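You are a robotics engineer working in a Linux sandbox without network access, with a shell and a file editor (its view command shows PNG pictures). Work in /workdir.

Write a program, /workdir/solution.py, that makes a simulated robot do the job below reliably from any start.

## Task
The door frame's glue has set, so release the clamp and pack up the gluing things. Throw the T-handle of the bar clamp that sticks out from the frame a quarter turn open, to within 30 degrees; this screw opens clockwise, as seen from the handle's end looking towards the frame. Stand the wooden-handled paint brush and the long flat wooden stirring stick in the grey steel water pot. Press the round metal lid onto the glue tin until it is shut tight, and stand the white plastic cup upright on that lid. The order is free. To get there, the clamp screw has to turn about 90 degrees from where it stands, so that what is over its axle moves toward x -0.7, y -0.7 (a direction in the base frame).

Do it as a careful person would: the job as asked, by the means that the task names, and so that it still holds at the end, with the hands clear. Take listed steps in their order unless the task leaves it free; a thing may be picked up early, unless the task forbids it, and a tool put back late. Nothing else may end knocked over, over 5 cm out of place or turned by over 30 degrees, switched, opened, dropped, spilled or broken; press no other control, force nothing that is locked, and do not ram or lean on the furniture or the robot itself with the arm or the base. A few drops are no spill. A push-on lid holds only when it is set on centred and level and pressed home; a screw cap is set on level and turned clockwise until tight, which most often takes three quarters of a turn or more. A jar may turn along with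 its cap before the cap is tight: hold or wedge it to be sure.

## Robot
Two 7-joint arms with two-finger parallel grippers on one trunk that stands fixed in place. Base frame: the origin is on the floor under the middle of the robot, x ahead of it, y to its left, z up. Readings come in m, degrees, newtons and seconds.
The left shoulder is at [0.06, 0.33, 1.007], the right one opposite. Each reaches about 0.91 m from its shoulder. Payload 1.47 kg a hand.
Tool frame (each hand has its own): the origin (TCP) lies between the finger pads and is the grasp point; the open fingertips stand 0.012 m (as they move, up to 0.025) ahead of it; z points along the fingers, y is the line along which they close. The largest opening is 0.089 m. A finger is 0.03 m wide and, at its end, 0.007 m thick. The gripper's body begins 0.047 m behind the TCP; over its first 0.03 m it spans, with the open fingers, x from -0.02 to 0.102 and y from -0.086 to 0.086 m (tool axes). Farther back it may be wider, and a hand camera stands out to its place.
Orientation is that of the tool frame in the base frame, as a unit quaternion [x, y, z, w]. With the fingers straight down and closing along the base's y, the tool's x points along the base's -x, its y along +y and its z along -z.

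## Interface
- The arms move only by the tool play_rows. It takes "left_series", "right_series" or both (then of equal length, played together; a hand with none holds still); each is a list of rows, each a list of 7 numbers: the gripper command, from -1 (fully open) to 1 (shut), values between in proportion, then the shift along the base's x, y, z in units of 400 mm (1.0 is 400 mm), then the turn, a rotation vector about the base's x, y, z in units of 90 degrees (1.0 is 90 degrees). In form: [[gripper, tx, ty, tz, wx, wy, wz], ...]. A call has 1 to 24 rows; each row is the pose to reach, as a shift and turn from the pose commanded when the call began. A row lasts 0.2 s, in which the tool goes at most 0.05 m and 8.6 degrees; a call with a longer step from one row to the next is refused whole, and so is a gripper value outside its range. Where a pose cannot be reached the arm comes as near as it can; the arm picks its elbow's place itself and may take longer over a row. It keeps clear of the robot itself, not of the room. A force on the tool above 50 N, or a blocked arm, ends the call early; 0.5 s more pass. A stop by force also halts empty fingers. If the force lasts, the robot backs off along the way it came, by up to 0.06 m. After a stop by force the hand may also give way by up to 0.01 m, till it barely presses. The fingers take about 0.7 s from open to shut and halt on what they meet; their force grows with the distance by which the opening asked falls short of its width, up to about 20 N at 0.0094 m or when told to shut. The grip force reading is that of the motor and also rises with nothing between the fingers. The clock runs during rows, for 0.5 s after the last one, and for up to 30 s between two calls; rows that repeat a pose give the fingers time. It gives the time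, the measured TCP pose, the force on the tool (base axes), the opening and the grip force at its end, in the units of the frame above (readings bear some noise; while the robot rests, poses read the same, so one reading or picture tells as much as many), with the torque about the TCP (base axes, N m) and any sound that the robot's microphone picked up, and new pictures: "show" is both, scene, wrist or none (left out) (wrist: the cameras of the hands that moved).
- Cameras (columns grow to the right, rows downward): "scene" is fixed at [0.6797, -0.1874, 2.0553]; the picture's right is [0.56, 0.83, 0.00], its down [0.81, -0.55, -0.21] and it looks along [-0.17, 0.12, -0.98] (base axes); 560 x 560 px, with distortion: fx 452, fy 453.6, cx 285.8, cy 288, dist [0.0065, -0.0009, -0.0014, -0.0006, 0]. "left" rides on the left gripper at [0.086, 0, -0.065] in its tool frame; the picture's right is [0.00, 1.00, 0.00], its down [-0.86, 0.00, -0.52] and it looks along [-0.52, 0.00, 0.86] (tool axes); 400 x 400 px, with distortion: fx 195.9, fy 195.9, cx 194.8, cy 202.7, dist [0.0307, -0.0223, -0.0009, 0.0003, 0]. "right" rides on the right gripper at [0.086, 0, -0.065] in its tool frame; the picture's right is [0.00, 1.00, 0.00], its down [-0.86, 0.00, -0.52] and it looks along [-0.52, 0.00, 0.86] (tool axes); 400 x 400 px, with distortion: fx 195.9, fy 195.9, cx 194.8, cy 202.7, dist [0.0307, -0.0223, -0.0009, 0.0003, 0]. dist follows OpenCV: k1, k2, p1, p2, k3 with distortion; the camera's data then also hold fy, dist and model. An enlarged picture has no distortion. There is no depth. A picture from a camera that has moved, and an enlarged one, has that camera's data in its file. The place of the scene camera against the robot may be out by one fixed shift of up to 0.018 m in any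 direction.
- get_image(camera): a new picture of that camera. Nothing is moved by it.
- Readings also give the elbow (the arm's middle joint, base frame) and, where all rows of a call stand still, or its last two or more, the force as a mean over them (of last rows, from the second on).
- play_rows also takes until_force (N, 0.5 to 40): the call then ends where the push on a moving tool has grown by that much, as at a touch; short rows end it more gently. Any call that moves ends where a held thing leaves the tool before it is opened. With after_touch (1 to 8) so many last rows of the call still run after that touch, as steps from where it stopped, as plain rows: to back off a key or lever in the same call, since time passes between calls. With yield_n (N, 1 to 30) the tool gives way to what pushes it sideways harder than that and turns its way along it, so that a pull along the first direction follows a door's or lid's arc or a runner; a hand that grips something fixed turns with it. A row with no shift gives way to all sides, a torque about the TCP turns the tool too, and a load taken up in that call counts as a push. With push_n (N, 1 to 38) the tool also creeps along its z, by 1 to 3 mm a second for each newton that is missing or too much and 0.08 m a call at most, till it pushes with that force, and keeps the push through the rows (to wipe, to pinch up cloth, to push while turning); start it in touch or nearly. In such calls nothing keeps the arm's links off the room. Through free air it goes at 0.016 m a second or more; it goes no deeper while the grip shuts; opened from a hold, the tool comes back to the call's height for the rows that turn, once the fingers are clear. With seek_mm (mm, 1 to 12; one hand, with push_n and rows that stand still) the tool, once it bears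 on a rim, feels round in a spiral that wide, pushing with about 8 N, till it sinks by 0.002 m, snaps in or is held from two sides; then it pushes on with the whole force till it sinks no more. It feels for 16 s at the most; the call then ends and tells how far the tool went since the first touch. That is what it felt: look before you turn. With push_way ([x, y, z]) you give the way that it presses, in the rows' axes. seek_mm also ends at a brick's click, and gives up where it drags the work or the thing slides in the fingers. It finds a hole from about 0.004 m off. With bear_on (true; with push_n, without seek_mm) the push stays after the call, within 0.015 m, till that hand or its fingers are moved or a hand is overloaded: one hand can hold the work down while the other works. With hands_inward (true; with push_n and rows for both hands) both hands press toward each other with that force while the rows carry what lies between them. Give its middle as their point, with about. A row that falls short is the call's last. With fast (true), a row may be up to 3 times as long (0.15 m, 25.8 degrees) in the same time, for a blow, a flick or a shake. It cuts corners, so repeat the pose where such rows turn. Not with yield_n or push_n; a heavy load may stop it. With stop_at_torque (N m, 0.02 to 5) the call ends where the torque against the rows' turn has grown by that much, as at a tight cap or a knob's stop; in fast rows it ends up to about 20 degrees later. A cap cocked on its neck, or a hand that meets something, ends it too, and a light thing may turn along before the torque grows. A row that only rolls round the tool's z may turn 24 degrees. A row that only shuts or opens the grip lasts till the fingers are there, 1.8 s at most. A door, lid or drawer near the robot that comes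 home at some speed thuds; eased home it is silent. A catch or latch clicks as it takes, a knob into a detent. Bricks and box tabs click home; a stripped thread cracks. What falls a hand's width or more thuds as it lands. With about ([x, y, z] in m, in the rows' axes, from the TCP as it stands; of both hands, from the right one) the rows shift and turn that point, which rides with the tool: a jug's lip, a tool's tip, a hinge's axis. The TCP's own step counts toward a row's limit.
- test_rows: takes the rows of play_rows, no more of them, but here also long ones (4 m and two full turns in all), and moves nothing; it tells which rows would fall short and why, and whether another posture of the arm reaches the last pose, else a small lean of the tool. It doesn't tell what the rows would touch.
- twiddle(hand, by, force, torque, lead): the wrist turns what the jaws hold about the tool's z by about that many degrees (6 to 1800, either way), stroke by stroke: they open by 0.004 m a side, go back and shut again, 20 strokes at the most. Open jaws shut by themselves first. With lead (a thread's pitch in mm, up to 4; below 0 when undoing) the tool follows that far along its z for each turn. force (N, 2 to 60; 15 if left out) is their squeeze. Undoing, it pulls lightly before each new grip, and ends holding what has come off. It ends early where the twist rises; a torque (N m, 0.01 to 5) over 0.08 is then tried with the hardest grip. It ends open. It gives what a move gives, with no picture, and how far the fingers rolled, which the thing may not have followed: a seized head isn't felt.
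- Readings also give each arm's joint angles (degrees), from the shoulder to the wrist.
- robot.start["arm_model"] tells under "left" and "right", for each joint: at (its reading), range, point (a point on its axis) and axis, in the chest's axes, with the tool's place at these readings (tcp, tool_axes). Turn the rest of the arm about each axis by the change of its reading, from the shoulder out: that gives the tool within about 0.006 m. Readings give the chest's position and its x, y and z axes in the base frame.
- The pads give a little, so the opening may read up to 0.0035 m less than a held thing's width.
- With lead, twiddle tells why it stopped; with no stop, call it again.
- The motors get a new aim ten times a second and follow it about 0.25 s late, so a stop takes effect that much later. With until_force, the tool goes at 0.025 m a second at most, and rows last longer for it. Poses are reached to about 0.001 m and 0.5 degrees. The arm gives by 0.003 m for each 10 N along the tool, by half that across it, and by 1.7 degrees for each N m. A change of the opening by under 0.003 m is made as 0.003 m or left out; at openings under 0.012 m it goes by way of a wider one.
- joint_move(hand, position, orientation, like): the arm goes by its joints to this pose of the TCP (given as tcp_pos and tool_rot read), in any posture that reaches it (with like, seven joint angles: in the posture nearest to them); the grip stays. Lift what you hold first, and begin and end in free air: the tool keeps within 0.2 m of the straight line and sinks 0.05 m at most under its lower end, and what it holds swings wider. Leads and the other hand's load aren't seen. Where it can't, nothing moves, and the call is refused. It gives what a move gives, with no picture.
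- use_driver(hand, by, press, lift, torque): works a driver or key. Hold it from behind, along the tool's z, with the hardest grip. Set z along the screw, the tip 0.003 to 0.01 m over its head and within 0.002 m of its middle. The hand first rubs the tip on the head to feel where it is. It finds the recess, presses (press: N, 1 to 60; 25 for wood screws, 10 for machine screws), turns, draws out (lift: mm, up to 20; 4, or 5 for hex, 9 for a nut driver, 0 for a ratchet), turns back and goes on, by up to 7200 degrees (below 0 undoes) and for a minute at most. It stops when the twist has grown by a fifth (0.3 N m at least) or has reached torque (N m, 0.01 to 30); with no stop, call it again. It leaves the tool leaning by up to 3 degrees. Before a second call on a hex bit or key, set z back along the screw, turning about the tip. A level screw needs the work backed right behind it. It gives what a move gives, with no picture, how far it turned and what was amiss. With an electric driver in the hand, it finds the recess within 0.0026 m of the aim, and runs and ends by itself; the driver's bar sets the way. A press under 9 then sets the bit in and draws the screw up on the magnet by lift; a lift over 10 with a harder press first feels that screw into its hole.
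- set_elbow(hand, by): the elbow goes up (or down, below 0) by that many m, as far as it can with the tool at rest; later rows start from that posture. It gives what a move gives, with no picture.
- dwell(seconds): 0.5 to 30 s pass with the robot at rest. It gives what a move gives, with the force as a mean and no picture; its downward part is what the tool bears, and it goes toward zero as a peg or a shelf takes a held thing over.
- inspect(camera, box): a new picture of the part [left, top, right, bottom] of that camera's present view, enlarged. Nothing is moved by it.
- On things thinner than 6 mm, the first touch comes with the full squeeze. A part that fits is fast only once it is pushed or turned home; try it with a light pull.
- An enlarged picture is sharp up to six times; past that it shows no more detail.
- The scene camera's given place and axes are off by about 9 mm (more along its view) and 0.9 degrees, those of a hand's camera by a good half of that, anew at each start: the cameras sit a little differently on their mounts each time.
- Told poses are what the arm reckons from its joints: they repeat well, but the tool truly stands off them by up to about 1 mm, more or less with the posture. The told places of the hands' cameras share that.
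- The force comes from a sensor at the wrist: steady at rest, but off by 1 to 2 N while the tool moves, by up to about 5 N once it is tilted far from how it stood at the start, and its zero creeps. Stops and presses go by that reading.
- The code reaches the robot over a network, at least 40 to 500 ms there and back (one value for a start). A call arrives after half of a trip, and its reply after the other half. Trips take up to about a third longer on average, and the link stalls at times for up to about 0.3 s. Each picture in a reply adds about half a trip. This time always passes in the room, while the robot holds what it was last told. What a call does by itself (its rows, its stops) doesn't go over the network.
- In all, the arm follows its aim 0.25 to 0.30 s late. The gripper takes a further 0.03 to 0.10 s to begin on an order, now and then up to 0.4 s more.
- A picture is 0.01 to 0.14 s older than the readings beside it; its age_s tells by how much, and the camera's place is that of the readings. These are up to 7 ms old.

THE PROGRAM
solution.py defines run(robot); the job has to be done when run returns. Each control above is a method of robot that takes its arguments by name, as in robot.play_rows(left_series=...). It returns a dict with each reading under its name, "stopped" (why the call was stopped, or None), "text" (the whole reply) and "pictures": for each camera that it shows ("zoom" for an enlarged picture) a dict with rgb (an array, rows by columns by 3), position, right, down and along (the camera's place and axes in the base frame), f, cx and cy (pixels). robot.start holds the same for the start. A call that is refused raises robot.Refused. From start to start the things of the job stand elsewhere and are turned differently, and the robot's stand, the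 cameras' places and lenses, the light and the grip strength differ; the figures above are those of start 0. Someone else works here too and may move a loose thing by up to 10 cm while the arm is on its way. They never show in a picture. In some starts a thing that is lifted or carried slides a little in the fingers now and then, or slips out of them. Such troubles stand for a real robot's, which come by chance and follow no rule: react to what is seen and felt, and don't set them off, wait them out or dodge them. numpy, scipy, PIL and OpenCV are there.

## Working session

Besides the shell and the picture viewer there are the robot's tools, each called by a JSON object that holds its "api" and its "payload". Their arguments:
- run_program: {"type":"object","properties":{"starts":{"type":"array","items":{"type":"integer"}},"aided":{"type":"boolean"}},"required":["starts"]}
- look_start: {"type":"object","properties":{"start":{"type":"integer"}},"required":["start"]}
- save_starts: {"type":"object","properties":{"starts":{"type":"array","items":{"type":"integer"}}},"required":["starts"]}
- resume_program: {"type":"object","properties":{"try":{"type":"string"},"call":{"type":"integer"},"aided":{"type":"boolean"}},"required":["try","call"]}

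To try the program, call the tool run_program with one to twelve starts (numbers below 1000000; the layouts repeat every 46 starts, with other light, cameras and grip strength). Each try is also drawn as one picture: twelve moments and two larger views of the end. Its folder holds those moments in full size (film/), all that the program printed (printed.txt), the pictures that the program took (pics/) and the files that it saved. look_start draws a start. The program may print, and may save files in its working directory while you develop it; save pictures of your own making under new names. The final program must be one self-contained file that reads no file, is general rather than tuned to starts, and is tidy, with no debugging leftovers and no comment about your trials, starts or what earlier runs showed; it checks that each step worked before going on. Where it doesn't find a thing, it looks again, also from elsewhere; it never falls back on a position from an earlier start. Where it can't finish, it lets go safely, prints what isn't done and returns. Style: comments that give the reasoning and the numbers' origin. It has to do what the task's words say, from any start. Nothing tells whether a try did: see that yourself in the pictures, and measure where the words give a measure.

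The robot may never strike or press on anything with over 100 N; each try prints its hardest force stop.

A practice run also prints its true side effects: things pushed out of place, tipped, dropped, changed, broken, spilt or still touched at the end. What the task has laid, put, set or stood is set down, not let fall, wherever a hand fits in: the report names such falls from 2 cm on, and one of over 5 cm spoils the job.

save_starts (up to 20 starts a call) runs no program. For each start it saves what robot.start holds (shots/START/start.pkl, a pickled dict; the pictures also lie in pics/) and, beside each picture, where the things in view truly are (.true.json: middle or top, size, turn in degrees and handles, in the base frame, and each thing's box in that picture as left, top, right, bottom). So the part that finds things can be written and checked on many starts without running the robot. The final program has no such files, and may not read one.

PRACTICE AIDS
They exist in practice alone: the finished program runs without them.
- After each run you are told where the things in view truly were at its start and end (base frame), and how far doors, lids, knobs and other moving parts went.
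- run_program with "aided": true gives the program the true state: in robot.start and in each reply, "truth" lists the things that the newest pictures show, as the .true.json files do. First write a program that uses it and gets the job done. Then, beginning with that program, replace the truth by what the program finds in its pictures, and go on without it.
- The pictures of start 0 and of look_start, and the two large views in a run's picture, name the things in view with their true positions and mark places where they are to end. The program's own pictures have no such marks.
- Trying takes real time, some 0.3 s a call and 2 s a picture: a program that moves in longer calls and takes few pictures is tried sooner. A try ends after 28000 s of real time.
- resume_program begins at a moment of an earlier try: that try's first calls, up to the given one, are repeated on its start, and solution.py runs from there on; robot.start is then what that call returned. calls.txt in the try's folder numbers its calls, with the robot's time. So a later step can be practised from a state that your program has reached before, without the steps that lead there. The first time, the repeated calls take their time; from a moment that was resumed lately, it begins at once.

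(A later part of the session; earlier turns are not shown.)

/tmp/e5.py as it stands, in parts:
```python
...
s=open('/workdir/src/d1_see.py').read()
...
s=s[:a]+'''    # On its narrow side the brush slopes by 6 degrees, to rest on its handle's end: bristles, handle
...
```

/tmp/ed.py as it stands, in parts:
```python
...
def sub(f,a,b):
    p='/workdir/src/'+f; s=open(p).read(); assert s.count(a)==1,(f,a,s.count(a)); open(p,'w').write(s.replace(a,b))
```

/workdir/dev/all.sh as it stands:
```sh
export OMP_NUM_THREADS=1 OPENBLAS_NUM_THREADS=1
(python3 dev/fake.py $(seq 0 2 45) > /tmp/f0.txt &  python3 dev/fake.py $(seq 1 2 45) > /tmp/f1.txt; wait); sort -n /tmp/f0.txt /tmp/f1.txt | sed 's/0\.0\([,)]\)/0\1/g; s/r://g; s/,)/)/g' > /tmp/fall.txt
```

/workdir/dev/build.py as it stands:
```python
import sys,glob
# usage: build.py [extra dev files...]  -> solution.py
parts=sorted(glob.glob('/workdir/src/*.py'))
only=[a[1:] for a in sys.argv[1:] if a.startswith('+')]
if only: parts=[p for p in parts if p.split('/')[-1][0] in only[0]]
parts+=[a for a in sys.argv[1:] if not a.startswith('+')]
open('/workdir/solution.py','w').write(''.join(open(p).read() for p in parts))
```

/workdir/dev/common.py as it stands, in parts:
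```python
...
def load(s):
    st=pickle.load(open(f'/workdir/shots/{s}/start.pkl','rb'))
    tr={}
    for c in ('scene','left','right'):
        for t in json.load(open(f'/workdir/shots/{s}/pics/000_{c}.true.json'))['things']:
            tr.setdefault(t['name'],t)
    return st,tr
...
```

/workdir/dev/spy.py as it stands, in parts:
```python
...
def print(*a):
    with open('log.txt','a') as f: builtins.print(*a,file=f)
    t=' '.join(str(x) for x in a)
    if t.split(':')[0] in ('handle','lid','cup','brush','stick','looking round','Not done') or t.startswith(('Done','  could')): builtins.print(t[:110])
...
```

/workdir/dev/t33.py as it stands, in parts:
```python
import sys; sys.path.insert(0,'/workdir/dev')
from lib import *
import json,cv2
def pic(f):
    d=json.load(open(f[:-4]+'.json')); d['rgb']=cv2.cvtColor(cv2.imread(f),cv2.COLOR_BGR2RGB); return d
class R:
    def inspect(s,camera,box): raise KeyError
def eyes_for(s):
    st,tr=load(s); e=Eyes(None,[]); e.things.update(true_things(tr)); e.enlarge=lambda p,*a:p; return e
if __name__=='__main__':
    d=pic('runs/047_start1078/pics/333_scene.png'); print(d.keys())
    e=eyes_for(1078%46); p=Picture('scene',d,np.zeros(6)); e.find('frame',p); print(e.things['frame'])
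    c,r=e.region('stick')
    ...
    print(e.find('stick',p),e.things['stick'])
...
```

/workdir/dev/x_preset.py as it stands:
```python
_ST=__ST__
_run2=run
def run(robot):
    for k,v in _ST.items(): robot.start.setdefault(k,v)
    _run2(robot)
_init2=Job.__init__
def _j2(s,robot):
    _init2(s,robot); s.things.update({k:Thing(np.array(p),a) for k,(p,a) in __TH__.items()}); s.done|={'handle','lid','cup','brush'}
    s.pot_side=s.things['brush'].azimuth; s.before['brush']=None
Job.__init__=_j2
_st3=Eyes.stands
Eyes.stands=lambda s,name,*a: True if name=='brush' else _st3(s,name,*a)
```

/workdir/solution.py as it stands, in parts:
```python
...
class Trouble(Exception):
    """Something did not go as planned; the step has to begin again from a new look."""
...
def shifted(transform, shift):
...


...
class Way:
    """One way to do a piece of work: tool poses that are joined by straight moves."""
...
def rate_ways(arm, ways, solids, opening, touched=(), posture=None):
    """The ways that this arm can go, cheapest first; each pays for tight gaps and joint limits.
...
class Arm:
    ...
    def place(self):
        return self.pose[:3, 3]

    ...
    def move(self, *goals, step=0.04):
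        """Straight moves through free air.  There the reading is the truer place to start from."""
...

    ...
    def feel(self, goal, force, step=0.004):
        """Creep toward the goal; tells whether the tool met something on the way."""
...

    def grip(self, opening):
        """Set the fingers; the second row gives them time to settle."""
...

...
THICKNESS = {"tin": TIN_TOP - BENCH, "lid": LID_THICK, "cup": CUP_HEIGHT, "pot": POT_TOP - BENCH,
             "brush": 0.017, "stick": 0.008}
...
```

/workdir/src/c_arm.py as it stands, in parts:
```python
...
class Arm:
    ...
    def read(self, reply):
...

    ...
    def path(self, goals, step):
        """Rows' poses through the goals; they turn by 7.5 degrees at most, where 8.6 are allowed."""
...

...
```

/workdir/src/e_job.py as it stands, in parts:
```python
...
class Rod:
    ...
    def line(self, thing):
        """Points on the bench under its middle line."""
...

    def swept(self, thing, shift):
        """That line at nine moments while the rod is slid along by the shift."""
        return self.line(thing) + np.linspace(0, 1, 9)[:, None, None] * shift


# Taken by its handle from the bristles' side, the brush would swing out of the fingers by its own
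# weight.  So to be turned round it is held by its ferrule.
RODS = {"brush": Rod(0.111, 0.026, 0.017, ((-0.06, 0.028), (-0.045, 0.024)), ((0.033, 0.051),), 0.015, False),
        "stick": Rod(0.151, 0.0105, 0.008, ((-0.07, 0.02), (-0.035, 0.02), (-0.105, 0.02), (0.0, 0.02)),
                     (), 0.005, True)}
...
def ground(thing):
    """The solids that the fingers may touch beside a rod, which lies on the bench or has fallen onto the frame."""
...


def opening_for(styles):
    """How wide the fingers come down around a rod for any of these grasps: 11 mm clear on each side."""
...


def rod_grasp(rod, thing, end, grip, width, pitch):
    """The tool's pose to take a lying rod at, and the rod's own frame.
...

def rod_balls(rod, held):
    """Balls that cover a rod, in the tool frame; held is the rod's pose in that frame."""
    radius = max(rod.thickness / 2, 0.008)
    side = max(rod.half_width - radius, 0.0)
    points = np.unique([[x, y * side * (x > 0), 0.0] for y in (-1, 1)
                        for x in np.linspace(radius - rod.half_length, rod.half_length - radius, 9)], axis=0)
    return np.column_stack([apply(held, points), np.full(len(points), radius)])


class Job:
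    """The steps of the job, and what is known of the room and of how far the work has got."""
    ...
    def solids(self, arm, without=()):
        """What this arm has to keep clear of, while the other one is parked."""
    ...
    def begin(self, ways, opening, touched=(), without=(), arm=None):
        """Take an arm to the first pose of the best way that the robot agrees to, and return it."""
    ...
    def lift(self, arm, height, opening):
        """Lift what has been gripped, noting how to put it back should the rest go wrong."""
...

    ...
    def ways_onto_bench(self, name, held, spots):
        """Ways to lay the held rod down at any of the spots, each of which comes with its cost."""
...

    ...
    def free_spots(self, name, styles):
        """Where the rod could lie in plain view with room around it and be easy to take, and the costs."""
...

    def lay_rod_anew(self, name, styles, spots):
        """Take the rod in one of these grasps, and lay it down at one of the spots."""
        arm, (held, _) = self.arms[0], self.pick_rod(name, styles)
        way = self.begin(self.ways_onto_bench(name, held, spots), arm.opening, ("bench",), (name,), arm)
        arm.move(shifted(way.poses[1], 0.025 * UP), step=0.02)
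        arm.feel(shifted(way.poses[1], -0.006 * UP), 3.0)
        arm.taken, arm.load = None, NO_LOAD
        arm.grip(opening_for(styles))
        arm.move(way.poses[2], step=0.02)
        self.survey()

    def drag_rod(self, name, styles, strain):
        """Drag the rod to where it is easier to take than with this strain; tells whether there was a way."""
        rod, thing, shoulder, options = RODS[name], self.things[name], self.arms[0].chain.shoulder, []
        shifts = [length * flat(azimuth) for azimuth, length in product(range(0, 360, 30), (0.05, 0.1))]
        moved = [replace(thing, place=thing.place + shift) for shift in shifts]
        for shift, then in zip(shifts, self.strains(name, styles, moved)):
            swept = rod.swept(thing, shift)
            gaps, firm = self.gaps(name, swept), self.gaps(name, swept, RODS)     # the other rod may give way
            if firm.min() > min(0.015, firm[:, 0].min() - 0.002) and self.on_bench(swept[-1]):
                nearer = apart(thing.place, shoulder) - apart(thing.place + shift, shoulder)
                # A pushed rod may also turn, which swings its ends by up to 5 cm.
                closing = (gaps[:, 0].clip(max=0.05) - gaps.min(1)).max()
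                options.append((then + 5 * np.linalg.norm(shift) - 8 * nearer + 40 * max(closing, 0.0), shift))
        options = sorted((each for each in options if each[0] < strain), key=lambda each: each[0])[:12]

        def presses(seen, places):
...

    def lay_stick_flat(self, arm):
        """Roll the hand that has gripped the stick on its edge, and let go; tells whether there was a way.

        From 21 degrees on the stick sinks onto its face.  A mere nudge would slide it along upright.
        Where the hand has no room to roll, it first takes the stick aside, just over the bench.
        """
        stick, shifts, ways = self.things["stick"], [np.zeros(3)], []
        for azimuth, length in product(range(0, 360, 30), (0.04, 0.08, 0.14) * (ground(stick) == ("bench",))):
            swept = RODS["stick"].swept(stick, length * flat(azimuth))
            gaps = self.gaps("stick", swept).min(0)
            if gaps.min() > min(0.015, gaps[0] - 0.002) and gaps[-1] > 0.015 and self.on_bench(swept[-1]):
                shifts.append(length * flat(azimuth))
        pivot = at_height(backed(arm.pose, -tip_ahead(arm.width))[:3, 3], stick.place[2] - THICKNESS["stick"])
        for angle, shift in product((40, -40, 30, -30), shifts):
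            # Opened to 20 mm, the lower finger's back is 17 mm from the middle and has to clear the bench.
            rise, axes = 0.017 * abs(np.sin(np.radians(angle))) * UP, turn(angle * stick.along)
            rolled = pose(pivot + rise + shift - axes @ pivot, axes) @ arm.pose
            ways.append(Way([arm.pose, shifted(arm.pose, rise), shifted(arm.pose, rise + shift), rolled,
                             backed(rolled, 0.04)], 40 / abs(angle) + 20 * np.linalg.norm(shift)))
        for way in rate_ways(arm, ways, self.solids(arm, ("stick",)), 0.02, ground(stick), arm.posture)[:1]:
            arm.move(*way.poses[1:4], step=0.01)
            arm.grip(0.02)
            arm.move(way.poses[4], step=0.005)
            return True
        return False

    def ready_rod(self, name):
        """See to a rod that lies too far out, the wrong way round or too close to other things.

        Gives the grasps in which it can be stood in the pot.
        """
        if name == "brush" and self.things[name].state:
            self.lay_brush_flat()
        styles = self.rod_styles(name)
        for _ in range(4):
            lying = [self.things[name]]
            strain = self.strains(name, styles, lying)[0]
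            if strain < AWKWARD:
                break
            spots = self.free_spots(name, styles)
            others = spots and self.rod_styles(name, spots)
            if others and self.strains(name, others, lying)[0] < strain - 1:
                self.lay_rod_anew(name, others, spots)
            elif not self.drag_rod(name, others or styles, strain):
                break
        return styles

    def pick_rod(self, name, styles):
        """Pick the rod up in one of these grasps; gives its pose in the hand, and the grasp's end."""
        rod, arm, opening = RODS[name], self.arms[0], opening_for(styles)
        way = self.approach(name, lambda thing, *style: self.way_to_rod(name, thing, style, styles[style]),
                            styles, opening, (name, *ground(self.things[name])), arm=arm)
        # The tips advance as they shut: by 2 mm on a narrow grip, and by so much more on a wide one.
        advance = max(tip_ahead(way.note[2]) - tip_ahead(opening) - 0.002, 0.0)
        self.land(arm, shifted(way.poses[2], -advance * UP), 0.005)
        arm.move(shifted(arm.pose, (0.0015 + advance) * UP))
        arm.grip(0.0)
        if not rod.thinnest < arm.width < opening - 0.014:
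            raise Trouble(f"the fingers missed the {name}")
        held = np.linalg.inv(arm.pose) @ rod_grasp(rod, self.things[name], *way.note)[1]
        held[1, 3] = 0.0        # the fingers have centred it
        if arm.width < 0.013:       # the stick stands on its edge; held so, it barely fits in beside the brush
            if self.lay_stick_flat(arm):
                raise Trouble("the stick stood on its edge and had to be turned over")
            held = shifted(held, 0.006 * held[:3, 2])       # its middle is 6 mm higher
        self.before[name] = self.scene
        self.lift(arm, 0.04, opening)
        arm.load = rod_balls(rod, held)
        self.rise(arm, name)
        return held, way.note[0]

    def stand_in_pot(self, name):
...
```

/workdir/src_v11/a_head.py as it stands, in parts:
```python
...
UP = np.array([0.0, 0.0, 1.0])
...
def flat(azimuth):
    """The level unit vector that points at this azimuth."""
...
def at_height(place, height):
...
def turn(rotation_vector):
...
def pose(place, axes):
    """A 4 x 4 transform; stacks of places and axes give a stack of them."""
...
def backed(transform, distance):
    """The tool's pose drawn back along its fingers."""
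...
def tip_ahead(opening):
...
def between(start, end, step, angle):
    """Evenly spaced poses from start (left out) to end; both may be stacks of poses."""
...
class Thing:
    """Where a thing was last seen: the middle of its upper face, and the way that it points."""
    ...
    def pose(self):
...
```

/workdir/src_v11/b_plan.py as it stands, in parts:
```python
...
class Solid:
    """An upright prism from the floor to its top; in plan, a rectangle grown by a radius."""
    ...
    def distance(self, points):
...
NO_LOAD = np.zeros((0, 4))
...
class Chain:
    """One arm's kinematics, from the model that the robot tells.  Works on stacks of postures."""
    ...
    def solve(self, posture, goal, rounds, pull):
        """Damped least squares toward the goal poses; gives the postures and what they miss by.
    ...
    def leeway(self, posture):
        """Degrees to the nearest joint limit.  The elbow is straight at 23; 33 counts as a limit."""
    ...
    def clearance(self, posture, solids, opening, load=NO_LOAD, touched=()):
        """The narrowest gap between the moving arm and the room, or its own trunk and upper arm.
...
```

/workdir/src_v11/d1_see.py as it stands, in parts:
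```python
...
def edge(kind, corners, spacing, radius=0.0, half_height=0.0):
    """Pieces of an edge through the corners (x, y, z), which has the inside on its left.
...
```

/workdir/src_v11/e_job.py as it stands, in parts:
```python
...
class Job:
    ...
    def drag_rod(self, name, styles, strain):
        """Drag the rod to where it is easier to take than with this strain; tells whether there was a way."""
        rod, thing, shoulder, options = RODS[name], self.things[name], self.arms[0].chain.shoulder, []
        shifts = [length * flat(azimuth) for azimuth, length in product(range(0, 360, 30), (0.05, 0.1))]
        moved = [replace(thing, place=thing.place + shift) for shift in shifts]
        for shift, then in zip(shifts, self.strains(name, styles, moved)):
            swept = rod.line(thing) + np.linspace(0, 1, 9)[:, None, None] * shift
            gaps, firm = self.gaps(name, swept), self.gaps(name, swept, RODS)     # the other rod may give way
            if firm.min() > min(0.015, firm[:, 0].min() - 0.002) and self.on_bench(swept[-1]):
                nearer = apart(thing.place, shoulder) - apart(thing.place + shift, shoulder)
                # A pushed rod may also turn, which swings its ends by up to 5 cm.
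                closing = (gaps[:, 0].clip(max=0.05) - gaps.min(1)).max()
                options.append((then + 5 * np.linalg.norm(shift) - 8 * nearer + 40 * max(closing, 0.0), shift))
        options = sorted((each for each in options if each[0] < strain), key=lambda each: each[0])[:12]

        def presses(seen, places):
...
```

View /workdir/runs/059_start1120/film.png

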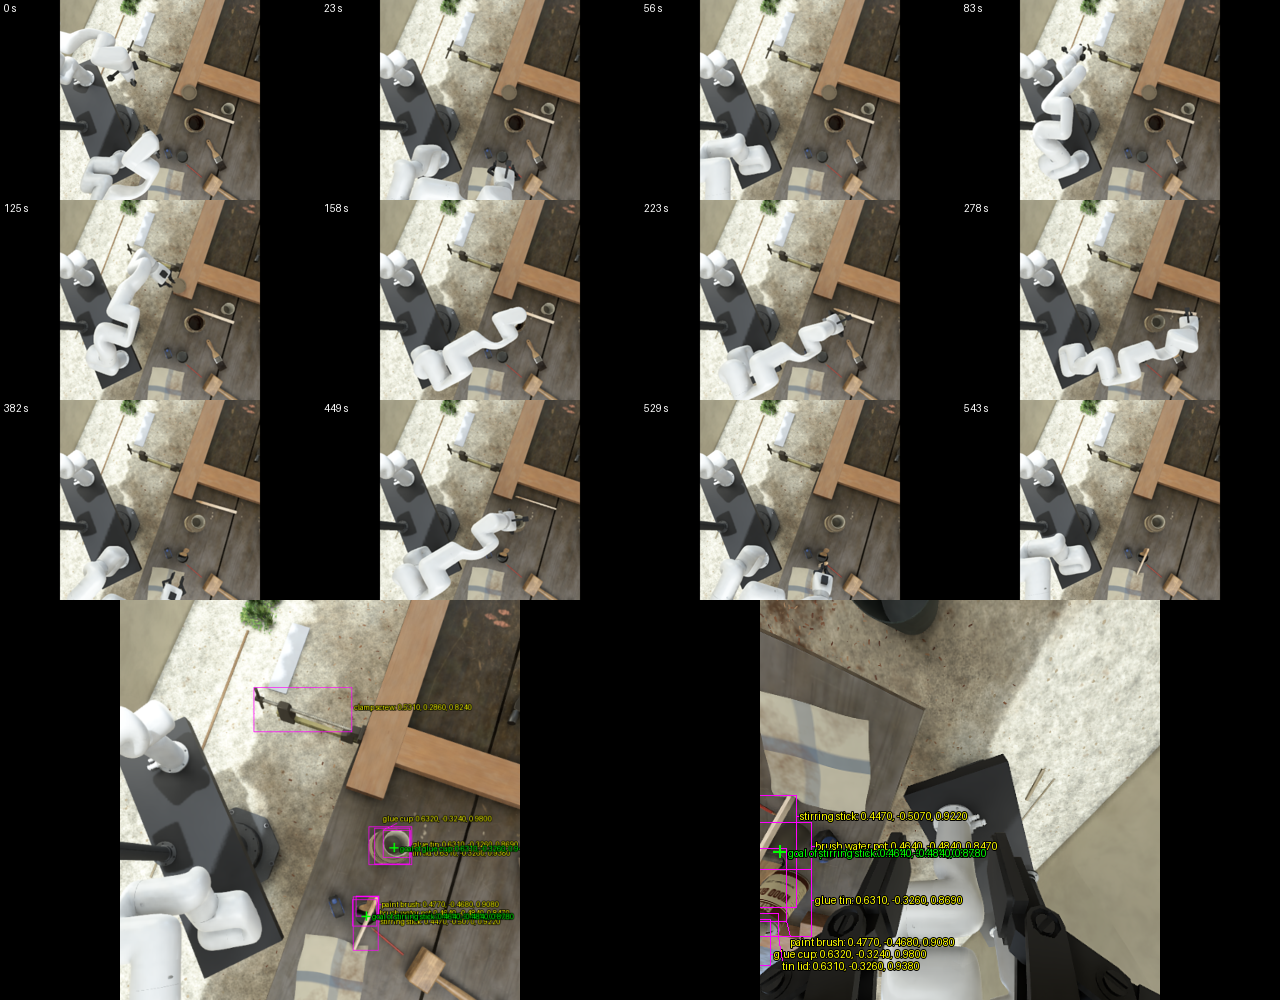

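```bash
cd /workdir; cat > /tmp/dbg.py <<'EOF'

_lf=Job.lay_stick_flat
def _f(s,arm):
    pickle.dump(dict(pose=arm.pose,posture=arm.posture,width=arm.width,things={k:(v.place,v.azimuth,v.state) for k,v in s.things.items()},solids={k:vars(v) for k,v in s.solids(arm,('stick',)).items()}),open('edge.pkl','wb'))
    raise SystemExit
Job.lay_stick_flat=_f
EOF
python3 dev/build.py dev/spy.py /tmp/resume.py /tmp/dbg.py; sed -n 1,40p dev/fake.py | cut -c1-200
```

```text
"""Kinematic stand-in for the robot: checks the planning on all layouts offline."""
import sys,time,io,contextlib; sys.path.insert(0,'/workdir/dev')
from lib import *
exec(open('/workdir/src/e_job.py').read())
CL=[(-0.405,-0.087),(-0.461,-0.311),(-0.52,-0.456)]
class Eyes(Eyes):
    def picture(s,arm=None): return None
    def follow(s,*a): return True
    def find(s,*a): return True
    def moved(s,name): return False
    def calibrate(s): pass
    def look(s,arm,name):
        if name=='lid' and s.things['lid'].place[2]>0.94 and apart(s.things['lid'].place,s.things['tin'].place)<0.01: s.things['lid']=Thing(at_height(s.things['tin'].place,0.943))
        return s.things[name]
    def bar_angle(s,arm):
        s.k=getattr(s,'k',0)+1; return 0 if s.k==1 else 90
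    def in_hand(s,arm,name,held,end): return held
class FArm(Arm):
    def play(s,poses,**kw):
        s.parked=False
        for T in poses:
            q,m=s.chain.solve(s.posture[None],T[None],3,0.02); s.posture=q[0]
            if m[0]>0.003 or s.chain.leeway(q[0])<0: raise Trouble('fake: short %.3f %s'%(m[0],q[0].round()))
        s.pose=s.aim=poses[-1]; s.text='snap'; return False
    def can_go(s,g): return True
    def grip(s,o):
        s.opening=o; s.width={0.0:s.robot.expect,CUP_GRIP:0.075,CUP_GRIP-0.005:0.07}.get(o,o)
    def swing(s,q,goal):
        s.robot.swing+=np.abs(q-s.posture).max(); s.posture=q; s.pose=s.aim=s.chain.forward(q)[0] if goal is None else goal; s.parked=False
Arm=FArm
class FJob(Job):
    def attempt(s,name,*actions):
        for a in actions: a()
        return True
    def survey(s):
        for arm in s.arms: s.park(arm)
        class Sc: tones_at=lambda l: l
        s.scene=Sc
        if not s.things:
            tr=s.eyes.robot.tr; s.things.update(true_things(tr)); s.eyes.robot.edit(s.things)
```

{"api": "resume_program", "payload": {"try": "055_start1120", "call": 301, "aided": true}}

```text
start 1120: the program ran to its end; ended at 497 s after 75 calls; force stops 0; side effects: glue stick is still touched; picture: runs/060_start1120/film.png
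truly, at the start (base frame, m): clamp screw middle [0.53, 0.286, 0.824], turned to -0.0 degrees (shut -5400.0, open 1980.0); paint brush middle [0.676, -0.581, 0.808], turned -88.0 degrees; brush water pot middle [0.463, -0.484, 0.847], turned 126.0 degrees; glue tin middle [0.631, -0.326, 0.869], turned -108.0 degrees; stirring stick middle [0.792, -0.34, 0.804], turned 135.0 degrees; glue cup middle [0.887, -0.339, 0.838], turned 126.0 degrees; tin lid middle [0.7, -0.12, 0.847], turned 45.0 degrees; tape measure middle [0.389, -0.431, 0.833], turned 85.0 degrees
truly, at the end (base frame, m): clamp screw middle [0.531, 0.286, 0.824], turned to 89.3 degrees (shut -5400.0, open 1980.0); paint brush middle [0.477, -0.468, 0.908], turned -130.0 degrees; brush water pot middle [0.463, -0.484, 0.847], turned 127.0 degrees; glue tin middle [0.631, -0.326, 0.869], turned -108.0 degrees; stirring stick middle [0.848, -0.265, 0.81], turned 136.0 degrees; glue cup middle [0.632, -0.324, 0.98], turned 126.0 degrees; tin lid middle [0.631, -0.326, 0.938], turned 45.0 degrees; sill rail middle [1.086, -0.268, 0.822], turned 135.0 degrees; clamp jaw middle [0.714, 0.101, 0.784], slid to 0.001 (shut -0.06, open 0.022)
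truly, parts that move: clamp screw turns from -5400 (shut) to 1980 (open) degrees: -0 at the start, -0 to 89.3 on the way, 89.3 at the end; clamp jaw slides from -60 (shut) to 22 (open) mm: 1 at the start, 1 to 1 on the way, 1 at the end
```

```bash
cd /workdir; cat > dev/t45.py <<'EOF'
import sys; sys.path.insert(0,'/workdir/dev')
from lib import *
exec(open('/workdir/src/e_job.py').read())
import pickle
d=pickle.load(open('runs/060_start1120/edge.pkl','rb')); st=load(1120%46)[0]
ch=Chain(st,'right'); S={k:Solid(**v) for k,v in d['solids'].items()}; stick=Thing(*d['things']['stick']); print(stick,d['posture'],d['pose'],ch.leeway(d['posture']))
for k,s in S.items():
    g=ch.clearance(d['posture'],{k:s},0.02,NO_LOAD,('bench',))
    if g<0.08: print(k,round(float(g),4))
pivot=at_height(backed(d['pose'],-tip_ahead(d['width']))[:3,3],0.8)
for shift in [np.zeros(3)]+[l*flat(a) for a in (135,180,225,270) for l in (.04,.08,.14)]:
  sw=RODS['stick'].swept(stick,shift); gp={k:s.distance(sw).min()-.0105 for k,s in S.items() if k!='bench'}; k=min(gp,key=gp.get); row=[]
  for angle in (40,-40,30,-30,25,-25):
    rise,axes=0.017*abs(np.sin(np.radians(angle)))*UP,turn(angle*stick.along)
    T=pose(pivot+rise+shift-axes@pivot,axes)@d['pose']; q=d['posture'][None]
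    for g in between(d['pose'],T,0.02,8): q,m=ch.solve(q,g[None],3,0.02)
    gs={k:float(ch.clearance(q[0],{k:s},0.02,NO_LOAD,('bench',))) for k,s in S.items()}; kk=min(gs,key=gs.get)
    row.append('%d: m%.3f l%.0f %s %.3f'%(angle,m[0],ch.leeway(q[0]),kk,gs[kk]))
  print(shift[:2],k,round(gp[k],3),row)
EOF
python3 dev/t45.py
```

```text
Thing(place=array([ 0.85 , -0.266,  0.808]), azimuth=np.float64(135.9865992484862), state='') [ 17.2  55.1  -4.   63.7 -30.   49.4  77.1] [[ 0.619 -0.699  0.357  0.797]
 [-0.604 -0.715 -0.352 -0.216]
 [ 0.502  0.002 -0.865  0.83 ]
 [ 0.     0.     0.     1.   ]] 30.700000000000003
bench 0.0656
stile 0.0317
rail 0.0364
tin 0.0613
cup 0.0459
lid 0.0759
[0. 0.] stile 0.013 ['40: m0.088 l-18 stile 0.003', '-40: m0.000 l66 cup -0.044', '30: m0.055 l-5 stile 0.018', '-30: m0.000 l62 cup -0.049', '25: m0.045 l2 stile 0.021', '-25: m0.000 l59 cup -0.043']
[-0.028  0.028] stile -0.01 ['40: m0.073 l-3 stile -0.015', '-40: m0.000 l61 cup -0.020', '30: m0.049 l-29 stile -0.007', '-30: m0.000 l67 cup -0.018', '25: m0.037 l10 stile 0.005', '-25: m0.000 l65 cup -0.010']
[-0.057  0.057] stile -0.01 ['40: m0.070 l10 stile -0.018', '-40: m0.000 l51 stile 0.007', '30: m0.037 l-23 stile -0.018', '-30: m0.000 l60 stile 0.007', '25: m0.026 l-31 stile -0.017', '-25: m0.000 l67 stile 0.006']
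[-0.099  0.099] stile -0.01 ['40: m0.058 l-30 stile -0.018', '-40: m0.000 l36 stile -0.014', '30: m0.026 l-26 stile -0.018', '-30: m0.000 l46 stile -0.015', '25: m0.003 l-9 stile -0.017', '-25: m0.000 l56 stile -0.015']
[-0.04  0.  ] stile -0.01 ['40: m0.060 l4 stile -0.007', '-40: m0.000 l64 tin -0.025', '30: m0.032 l7 stile 0.012', '-30: m0.000 l70 cup -0.023', '25: m0.011 l-17 stile 0.021', '-25: m0.000 l69 cup -0.022']
[-0.08  0.  ] stile -0.008 ['40: m0.033 l11 stile -0.010', '-40: m0.000 l58 tin -0.028', '30: m0.000 l7 stile 0.002', '-30: m0.000 l61 tin -0.028', '25: m0.000 l22 stile 0.004', '-25: m0.000 l67 tin -0.018']
[-0.14  0.  ] stile -0.01 ['40: m0.000 l21 stile -0.018', '-40: m0.000 l50 tin -0.028', '30: m0.000 l39 stile -0.015', '-30: m0.000 l43 tin -0.028', '25: m0.000 l46 stile -0.010', '-25: m0.000 l50 tin -0.028']
[-0.028 -0.028] stile 0.013 ['40: m0.058 l2 stile 0.010', '-40: m0.000 l71 tin -0.038', '30: m0.030 l4 stile 0.019', '-30: m0.000 l70 tin -0.033', '25: m0.012 l-20 stile 0.025', '-25: m0.000 l68 cup -0.038']
[-0.057 -0.057] stile 0.013 ['40: m0.025 l-2 stile 0.014', '-40: m0.000 l66 lid -0.040', '30: m0.000 l7 tin 0.023', '-30: m0.000 l70 tin -0.038', '25: m0.000 l21 tin 0.016', '-25: m0.000 l72 tin -0.038']
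[-0.099 -0.099] tin -0.01 ['40: m0.000 l23 tin -0.018', '-40: m0.000 l57 brush -0.050', '30: m0.000 l39 tin -0.018', '-30: m0.000 l60 tin -0.038', '25: m0.000 l45 tin -0.022', '-25: m0.000 l62 tin -0.038']
[-0.   -0.04] stile 0.013 ['40: m0.072 l-6 stile 0.011', '-40: m0.000 l68 lid -0.039', '30: m0.046 l-16 stile 0.023', '-30: m0.000 l64 cup -0.050', '25: m0.036 l5 stile 0.031', '-25: m0.000 l61 cup -0.050']
[-0.   -0.08] stile 0.013 ['40: m0.067 l2 tin 0.017', '-40: m0.000 l68 cup -0.048', '30: m0.036 l-2 tin 0.030', '-30: m0.000 l65 cup -0.042', '25: m0.028 l-30 tin 0.033', '-25: m0.000 l62 cup -0.041']
[-0.   -0.14] stile 0.013 ['40: m0.051 l-4 tin 0.025', '-40: m0.000 l68 brush -0.043', '30: m0.023 l-5 cup 0.020', '-30: m0.000 l65 cup -0.042', '25: m0.009 l-17 cup 0.007', '-25: m0.000 l63 cup -0.042']
```

```bash
cd /workdir; cat > /tmp/e2.py <<'EOF'
exec(open('/tmp/ed.py').read())
s=open('/workdir/src/e_job.py').read()
a=s.index('    def lay_stick_flat(self, arm):'); b=s.index('    def ready_rod(self, name):')
s=s[:a]+'''    def lay_stick_flat(self, arm, styles):
        """Roll the hand that has gripped the stick on its edge, and let go.

        Where the hand has no room or reach for that, it first carries the stick to a free spot.
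        """
        stick, solids = self.things["stick"], self.solids(arm, ("stick",))
        ways = rate_ways(arm, ways_to_roll(arm.pose, stick), solids, 0.02, ground(stick), arm.posture)
        if ways:
            way = ways[0]
        else:
            held = np.linalg.inv(arm.pose) @ stick.pose
            ways = [Way([shifted(way.poses[0], 0.11 * UP), *way.poses], cost + way.cost, rod_balls(RODS["stick"], held))
                    for cost, spot in self.free_spots("stick", styles)
                    for way in ways_to_roll(spot.pose @ np.linalg.inv(held), spot)]
            self.lift_rod(arm, "stick", held, opening_for(styles))
            way = self.lower_rod(arm, "stick", ways)
        arm.move(*way.poses[-3:-1], step=0.01)
        arm.grip(0.02)
        arm.move(way.poses[-1], step=0.005)

'''+s[b:]
open('/workdir/src/e_job.py','w').write(s)
sub('e_job.py','''

    def swept(self, thing, shift):
        """That line at nine moments while the rod is slid along by the shift."""
        return self.line(thing) + np.linspace(0, 1, 9)[:, None, None] * shift
''','\n')
sub('e_job.py','''            swept = rod.swept(thing, shift)
''','''            swept = rod.line(thing) + np.linspace(0, 1, 9)[:, None, None] * shift
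''')
sub('e_job.py','''def rod_balls(rod, held):''','''def ways_to_roll(tool, stick):
    """Ways to roll a hand that holds the stick standing on its edge, and then to draw it away.

    From 21 degrees on the stick sinks onto its face.  A mere nudge would slide it along upright.
    """
    thickness, ways = THICKNESS["stick"], []
    pivot = at_height(backed(tool, -tip_ahead(thickness))[:3, 3], stick.place[2] - thickness)
    for angle in (40, -40, 30, -30):
        # Opened to 20 mm, the lower finger's back is 17 mm from the middle and has to clear the bench.
        rise, axes = 0.017 * abs(np.sin(np.radians(angle))) * UP, turn(angle * stick.along)
        rolled = pose(pivot + rise - axes @ pivot, axes) @ tool
        ways.append(Way([tool, shifted(tool, rise), rolled, backed(rolled, 0.04)], 40 / abs(angle)))
    return ways


def rod_balls(rod, held):''')
sub('e_job.py','''    def lay_rod_anew(self, name, styles, spots):
        """Take the rod in one of these grasps, and lay it down at one of the spots."""
        arm, (held, _) = self.arms[0], self.pick_rod(name, styles)
        way = self.begin(self.ways_onto_bench(name, held, spots), arm.opening, ("bench",), (name,), arm)
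        arm.move(shifted(way.poses[1], 0.025 * UP), step=0.02)
        arm.feel(shifted(way.poses[1], -0.006 * UP), 3.0)
        arm.taken, arm.load = None, NO_LOAD
        arm.grip(opening_for(styles))
''','''    def lift_rod(self, arm, name, held, opening):
        """Lift the gripped rod clear of the things around it."""
        self.before[name] = self.scene
        self.lift(arm, 0.04, opening)
        arm.load = rod_balls(RODS[name], held)
        self.rise(arm, name)

    def lower_rod(self, arm, name, ways):
        """Carry the rod along the best of the ways till it rests on the bench, at its second pose."""
        way = self.begin(ways, arm.opening, ("bench",), (name,), arm)
        arm.move(shifted(way.poses[1], 0.025 * UP), step=0.02)
        arm.feel(shifted(way.poses[1], -0.006 * UP), 3.0)
        arm.taken, arm.load = None, NO_LOAD
        return way

    def lay_rod_anew(self, name, styles, spots):
        """Take the rod in one of these grasps, and lay it down at one of the spots."""
        arm, (held, _) = self.arms[0], self.pick_rod(name, styles)
        way = self.lower_rod(arm, name, self.ways_onto_bench(name, held, spots))
        arm.grip(opening_for(styles))
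''')
sub('e_job.py','''        held = np.linalg.inv(arm.pose) @ rod_grasp(rod, self.things[name], *way.note)[1]
        held[1, 3] = 0.0        # the fingers have centred it
        if arm.width < 0.013:       # the stick stands on its edge; held so, it barely fits in beside the brush
            if self.lay_stick_flat(arm):
                raise Trouble("the stick stood on its edge and had to be turned over")
            held = shifted(held, 0.006 * held[:3, 2])       # its middle is 6 mm higher
        self.before[name] = self.scene
        self.lift(arm, 0.04, opening)
        arm.load = rod_balls(rod, held)
        self.rise(arm, name)
        return held, way.note[0]
''','''        if arm.width < 0.013:       # held so, the camera could not tell from its face how it hangs
            self.lay_stick_flat(arm, styles)
            raise Trouble("the stick stood on its edge and had to be turned over")
        held = np.linalg.inv(arm.pose) @ rod_grasp(rod, self.things[name], *way.note)[1]
        held[1, 3] = 0.0        # the fingers have centred it
        self.lift_rod(arm, name, held, opening)
        return held, way.note[0]
''')
EOF
python3 /tmp/e2.py; python3 dev/build.py; awk 'length>120' solution.py; diff src_v11/e_job.py src/e_job.py | head -40;  python3 dev/build.py dev/spy.py /tmp/resume.py
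```

```text
87a88,102
> def ways_to_roll(tool, stick):
>     """Ways to roll a hand that holds the stick standing on its edge, and then to draw it away.
> 
>     From 21 degrees on the stick sinks onto its face.  A mere nudge would slide it along upright.
>     """
>     thickness, ways = THICKNESS["stick"], []
>     pivot = at_height(backed(tool, -tip_ahead(thickness))[:3, 3], stick.place[2] - thickness)
>     for angle in (40, -40, 30, -30):
>         # Opened to 20 mm, the lower finger's back is 17 mm from the middle and has to clear the bench.
>         rise, axes = 0.017 * abs(np.sin(np.radians(angle))) * UP, turn(angle * stick.along)
>         rolled = pose(pivot + rise - axes @ pivot, axes) @ tool
>         ways.append(Way([tool, shifted(tool, rise), rolled, backed(rolled, 0.04)], 40 / abs(angle)))
>     return ways
> 
> 
265c280,284
<             if not (stands and name in self.done) and self.locate(name, scene):
---
>             if stands and name in self.done:
>                 lies = self.eyes.toppled(name, self.before[name], scene)
>             else:
>                 lies = self.locate(name, scene)
>             if lies:
482a502,505
>     def snapped(self):
>         """Whether the lid was heard to snap home.  An easy one does so at the first touch."""
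>         return any(arm.snapped for arm in self.arms)
> 
484,493c507,515
<         """Press harder and harder from the force at rest; tells whether something was heard to snap home."""
<         for _ in range(24):
<             # The arm gives sideways as it presses; going with that force keeps the tin from tipping.
<             # It gives 0.3 mm a newton, so each step of 2.5 mm adds 8 N at the most.
<             arm.push(shifted(arm.aim, 0.0003 * at_height(arm.force - rest, 0.0) - 0.0025 * UP))
<             if "snap" in arm.text or "click" in arm.text:
<                 return True
<             if (arm.force - rest)[2] > 44.0:        # a push fit takes 45 N at the most
<                 break
<         return False
```

{"api": "resume_program", "payload": {"try": "055_start1120", "call": 301, "aided": true}}

```text
start 1120: the program ran to its end; ended at 614 s after 151 calls; force stops 0; side effects: none; picture: runs/061_start1120/film.png
truly, at the start (base frame, m): clamp screw middle [0.53, 0.286, 0.824], turned to -0.0 degrees (shut -5400.0, open 1980.0); paint brush middle [0.676, -0.581, 0.808], turned -88.0 degrees; brush water pot middle [0.463, -0.484, 0.847], turned 126.0 degrees; glue tin middle [0.631, -0.326, 0.869], turned -108.0 degrees; stirring stick middle [0.792, -0.34, 0.804], turned 135.0 degrees; glue cup middle [0.887, -0.339, 0.838], turned 126.0 degrees; tin lid middle [0.7, -0.12, 0.847], turned 45.0 degrees; tape measure middle [0.389, -0.431, 0.833], turned 85.0 degrees
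truly, at the end (base frame, m): clamp screw middle [0.531, 0.286, 0.824], turned to 89.3 degrees (shut -5400.0, open 1980.0); paint brush middle [0.477, -0.468, 0.908], turned -130.0 degrees; brush water pot middle [0.463, -0.484, 0.847], turned 127.0 degrees; glue tin middle [0.631, -0.326, 0.869], turned -108.0 degrees; stirring stick middle [0.502, -0.496, 0.943], turned 3.0 degrees; glue cup middle [0.632, -0.324, 0.98], turned 126.0 degrees; tin lid middle [0.631, -0.326, 0.938], turned 45.0 degrees
truly, parts that move: clamp screw turns from -5400 (shut) to 1980 (open) degrees: -0 at the start, -0 to 89.3 on the way, 89.3 at the end; clamp jaw slides from -60 (shut) to 22 (open) mm: 1 at the start, 1 to 1 on the way, 1 at the end
stick: the stick stood on its edge and had to be turned over
```

```bash
cd /workdir; cut -c1-220 runs/061_start1120/log.txt | tail -36 | grep -v "not seen"; python3 dev/mkpreset.py 1120 230 runs/055_start1120/pics/337_scene.png; python3 dev/build.py dev/spy.py /tmp/resume.py
```

```text
    #55 scene cup err 0.5 -0.2 0.0 az 0.0 s 0.81
    #56 scene pot err -1.7 -2.3 0.0 az 0.0 s 0.92
    toppled brush False
    #60 scene stick err -3.1 -1.8 -13.0 az 0.1 s 0.95 WRONG
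survey ['brush', 'cup', 'handle', 'lid'] []
survey hidden [(array([ 1.067, -0.603]), array([0.022, 0.018]), 0.865)]
    begin side  right (-1, -0.07, 0.02, 30) 1.37 off 2
    #67 right stick err -3.1 -1.0 -13.0 az 0.0 s 0.99 WRONG
    #69 right stick err -3.1 -0.1 -13.0 az -180.0 s 1.00 WRONG
    begin side  right None 6.52 off 7
  #87(86) MOVED stirring stick [ 0.647 -0.189  0.817] -> [ 0.646 -0.19   0.804] rel [ 0.051 -0.001  0.053] -> [ 0.045 -0.006  0.062] tilt 180 yaw -177.0 w 0.0202
stick: the stick stood on its edge and had to be turned over
    #96 scene cup err 0.5 -0.2 0.0 az 0.0 s 0.81
    #97 scene pot err -1.7 -2.3 0.0 az 0.0 s 0.92
    toppled brush False
    stands stick True(na) False
    #101 scene stick err -0.0 -0.9 0.0 az 0.5 s 0.93
survey ['brush', 'cup', 'handle', 'lid'] []
    begin side  right (-1, -0.07, 0.02, 30) 0.98 off 5
    #108 right stick err -1.3 0.6 0.0 az 0.4 s 0.99
    #110 right stick err -2.1 0.7 0.0 az 0.4 s 0.99
    held stick same prior [ 0.6482 -0.1903  0.9141] new [ 0.6482 -0.1903  0.9141] true [0.646, -0.19, 0.914] w 0.0187
    begin side  right 230.0 0.53 off 11
    held stick same prior [ 0.4179 -0.5378  1.1005] new [ 0.4179 -0.5378  1.1005] true [0.418, -0.538, 1.103] w 0.0187
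    held stick changed prior [ 0.4506 -0.4995  0.9531] new [ 0.4477 -0.5048  0.9586] true [0.449, -0.501, 0.955] w 0.0187
  #139(138) MOVED stirring stick [ 0.459 -0.489  0.956] -> [ 0.502 -0.496  0.943] rel [0.05  0.    0.057] -> [ 0.047 -0.037  0.083] tilt 107 yaw 3.0 w 0.0446
    #143 scene cup err 0.5 -0.2 0.0 az 0.0 s 0.81
    #145 scene pot err -1.5 -2.3 0.0 az 0.0 s 0.88
    toppled brush False
    stands stick True
    toppled stick False
survey ['brush', 'cup', 'handle', 'lid', 'stick'] []
```

{"api": "resume_program", "payload": {"try": "055_start1120", "call": 358, "aided": true}}

```text
start 1120: the program ran to its end; ended at 679 s after 153 calls; force stops 0; side effects: none; picture: runs/062_start1120/film.png
truly, at the start (base frame, m): clamp screw middle [0.53, 0.286, 0.824], turned to -0.0 degrees (shut -5400.0, open 1980.0); paint brush middle [0.676, -0.581, 0.808], turned -88.0 degrees; brush water pot middle [0.463, -0.484, 0.847], turned 126.0 degrees; glue tin middle [0.631, -0.326, 0.869], turned -108.0 degrees; stirring stick middle [0.792, -0.34, 0.804], turned 135.0 degrees; glue cup middle [0.887, -0.339, 0.838], turned 126.0 degrees; tin lid middle [0.7, -0.12, 0.847], turned 45.0 degrees; tape measure middle [0.389, -0.431, 0.833], turned 85.0 degrees
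truly, at the end (base frame, m): clamp screw middle [0.531, 0.286, 0.824], turned to 89.3 degrees (shut -5400.0, open 1980.0); paint brush middle [0.48, -0.466, 0.908], turned -128.0 degrees; brush water pot middle [0.466, -0.483, 0.847], turned 129.0 degrees; glue tin middle [0.631, -0.326, 0.869], turned -108.0 degrees; stirring stick middle [0.481, -0.467, 0.948], turned -129.0 degrees; glue cup middle [0.632, -0.324, 0.98], turned 126.0 degrees; tin lid middle [0.631, -0.326, 0.938], turned 45.0 degrees
truly, parts that move: clamp screw turns from -5400 (shut) to 1980 (open) degrees: -0 at the start, -0 to 89.3 on the way, 89.3 at the end; clamp jaw slides from -60 (shut) to 22 (open) mm: 1 at the start, 1 to 1 on the way, 1 at the end
stick: the stick stood on its edge and had to be turned over
```

```bash
cd /workdir; cut -c1-200 runs/062_start1120/log.txt | tail -52 | grep -v "not seen\|cup err\|pot err"; sed -n 40,90p dev/fake.py | cut -c1-220; cat dev/drop.py | cut -c1-220
```

```text
    begin side  right None 0.29 off 0
    #52 right frame err 6.1 0.3 0.0 az -0.2 s 0.64
    toppled brush False
    #66 scene stick err 3.0 -2.6 -15.0 az 0.1 s 0.94 WRONG
survey ['brush', 'cup', 'handle', 'lid'] []
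survey hidden [(array([ 1.077, -0.608]), array([0.024, 0.026]), 0.865)]
    toppled brush False
    stands stick True
    #75 scene stick err 8.0 -2.6 -15.0 az 0.1 s 0.92 WRONG
    toppled stick True
survey ['brush', 'cup', 'handle', 'lid'] []
    begin side  right (1, -0.07, 0.02, 45) 2.33 off 2
    #81 right stick err 8.0 -0.9 -15.0 az 0.1 s 0.97 WRONG
    #83 right stick err 8.0 -1.1 -15.0 az -0.1 s 0.93 WRONG
  #89(88) MOVED stirring stick [ 0.46  -0.545  0.81 ] -> [ 0.46  -0.548  0.813] rel [ 0.037 -0.001  0.064] -> [ 0.034 -0.     0.067] tilt 60 yaw -1.0 w 0.0079
  #90(89) MOVED stirring stick [ 0.46  -0.548  0.813] -> [ 0.459 -0.549  0.81 ] rel [ 0.034 -0.     0.067] -> [0.032 0.002 0.068] tilt 40 yaw -2.0 w 0.0202
stick: the stick stood on its edge and had to be turned over
    toppled brush False
    #104 scene stick err 0.9 -3.1 -9.0 az -0.3 s 0.83 WRONG
survey ['brush', 'cup', 'handle', 'lid'] []
    begin side  right (1, -0.07, 0.02, 45) 1.76 off 2
    #110 right stick err 2.8 -1.1 -9.0 az -0.3 s 0.89 WRONG
    #112 right stick err -3.8 -1.1 -9.0 az -0.3 s 0.96 WRONG
    #114 right stick err -2.6 -1.0 -9.0 az -0.3 s 0.94 WRONG
    held stick changed prior [ 0.4551 -0.5513  0.9139] new [ 0.451  -0.5518  0.9207] true [0.457, -0.551, 0.918] w 0.0216
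    begin side  right 230.0 0.62 off 12
    held stick same prior [ 0.4213 -0.536   1.101 ] new [ 0.4213 -0.536   1.101 ] true [0.424, -0.534, 1.094] w 0.0216
  #136(135) MOVED stirring stick [ 0.462 -0.488  1.074] -> [ 0.456 -0.497  0.979] rel [0.041 0.    0.073] -> [ 0.043 -0.001  0.07 ] tilt 90 yaw -112.0 w 0.0216
    held stick changed prior [ 0.4542 -0.4971  0.9608] new [ 0.4517 -0.5034  0.9601] true [0.454, -0.499, 0.955] w 0.0216
  #142(141) MOVED stirring stick [ 0.464 -0.488  0.956] -> [ 0.481 -0.467  0.948] rel [ 0.044 -0.     0.07 ] -> [0.028 0.    0.093] tilt 70 yaw -129.0 w 0.0454
    toppled brush False
    stands stick True
    toppled stick False
survey ['brush', 'cup', 'handle', 'lid', 'stick'] []
            tr=s.eyes.robot.tr; s.things.update(true_things(tr)); s.eyes.robot.edit(s.things)
            fr=s.things['frame']; at=lambda a,b: fr.place+a*fr.along+b*fr.across
            s.clutter=[Solid(at(*CL[0]),0.865,0.04),Solid(at(*CL[1]),0.81,0.007,fr.azimuth+70,(0.06,0.004)),Solid(at(*CL[2]),0.865,0.007,fr.azimuth+165,(0.06,0.035))]
    def land(s,arm,goal,slack,force=2):
        arm.move(goal); return 0.0
    def begin(s,ways,*a,**k):
        w=super().begin(ways,*a,**k)
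        s._laid=w.poses[min(1,len(w.poses)-1)]
        s.log.append('%s:%.1f%s'%(w.arm.side[0],w.cost,str(tuple(round(float(x),2) if abs(x)<1 else int(x) for x in np.atleast_1d(w.note))).replace(' ','') if w.note is not None and not isinstance(w.note,Thing) else ''))
    def pick_rod(s,name,st):
        s.eyes.robot.expect=0.025 if name=='brush' else 0.02; s.log.append(name); return super().pick_rod(name,st)
    def lay_rod_anew(s,name,st,spots):
        s.log.append('RELAY'); super().lay_rod_anew(name,st,spots)
        fr=s._laid@s._held; s.things[name]=Thing(at_height(fr[:3,3],s.things[name].place[2]),bearing(fr[:3,0]))
    def ways_onto_bench(s,name,held,spots):
        s._held=held; return super().ways_onto_bench(name,held,spots)
    def calibrate(s): s.log=[]
    def drag(s,name,*a):
        if name!='lid': s.log.append('DRAG-'+name)
        return super().drag(name,*a)
def fake(s,edit=lambda things:None):
    st,tr=load(s)
    class R: start=st; expect=0.007; swing=0; Refused=KeyError
    R.tr=tr; R.edit=edit; j=FJob(R); j.log=[]; t=time.time()
    try:
        with contextlib.redirect_stdout(io.StringIO()): j.work()
        res='ok' if len(j.done)==5 else 'FAIL '+str(j.done)
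    except Trouble as e: res='FAIL '+str(e)
    return ' '.join([str(s),res,'%.0fs'%(time.time()-t),str(int(R.swing))]+j.log)
if __name__=='__main__':
  for s in [int(a) for a in sys.argv[1:]] or range(46): print(fake(s),flush=True)

# dev only: lets a carried rod fall now and then, to see where it lands and whether it is found again
_left={'brush':4,'stick':3}; _now=[None]; _rng=[None]
_pick=Job.pick_rod
def _p(s,name,styles):
    if _rng[0] is None: _rng[0]=np.random.default_rng(int(s.things['pot'].place[0]*1e5))
    r=_pick(s,name,styles)
    if _left[name]>0: _now[0]=[name,int(_rng[0].integers(1,14))]
    return r
Job.pick_rod=_p
_play=Arm.play
def _pl(s,poses,retries=3,**o):
    if _now[0] and s.taken and not o:
        name,k=_now[0]
        if k<len(poses) and k<20:
            _now[0]=None; _left[name]-=1; chunk=poses[:k+3]; rows=s.rows(chunk); key=s.side+'_series'
            for r in rows[key][k:]: r[0]=-0.2
            rep=s.robot.play_rows(**rows); s.read(rep); s.aim=s.pose; s.taken_=s.taken
            t=s.taken; s.taken=None; s.grip(0.05); s.grip(0.0); s.taken=t
            tr=s.robot.raw.get('paint brush' if name=='brush' else 'stirring stick')
            print('DROP',name,'hand',s.place.round(2),'->',tr['centre'],tr['tilt'],tr['yaw'])
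            raise Trouble('test drop')
        _now[0][1]=max(k-len(poses),0)
    elif not s.taken: _now[0]=None
    return _play(s,poses,retries,**o)
Arm.play=_pl
```

```bash
cd /workdir; sed -i "s/s.text='snap'/s.snapped=True/" dev/fake.py; time timeout 570 bash dev/all.sh; grep -c " ok " /tmp/fall.txt; grep -v " ok " /tmp/fall.txt; python3 dev/build.py dev/spy.py dev/drop.py
```

```text
46
real	4m8.445s
user	7m36.020s
sys	0m0.808s
```

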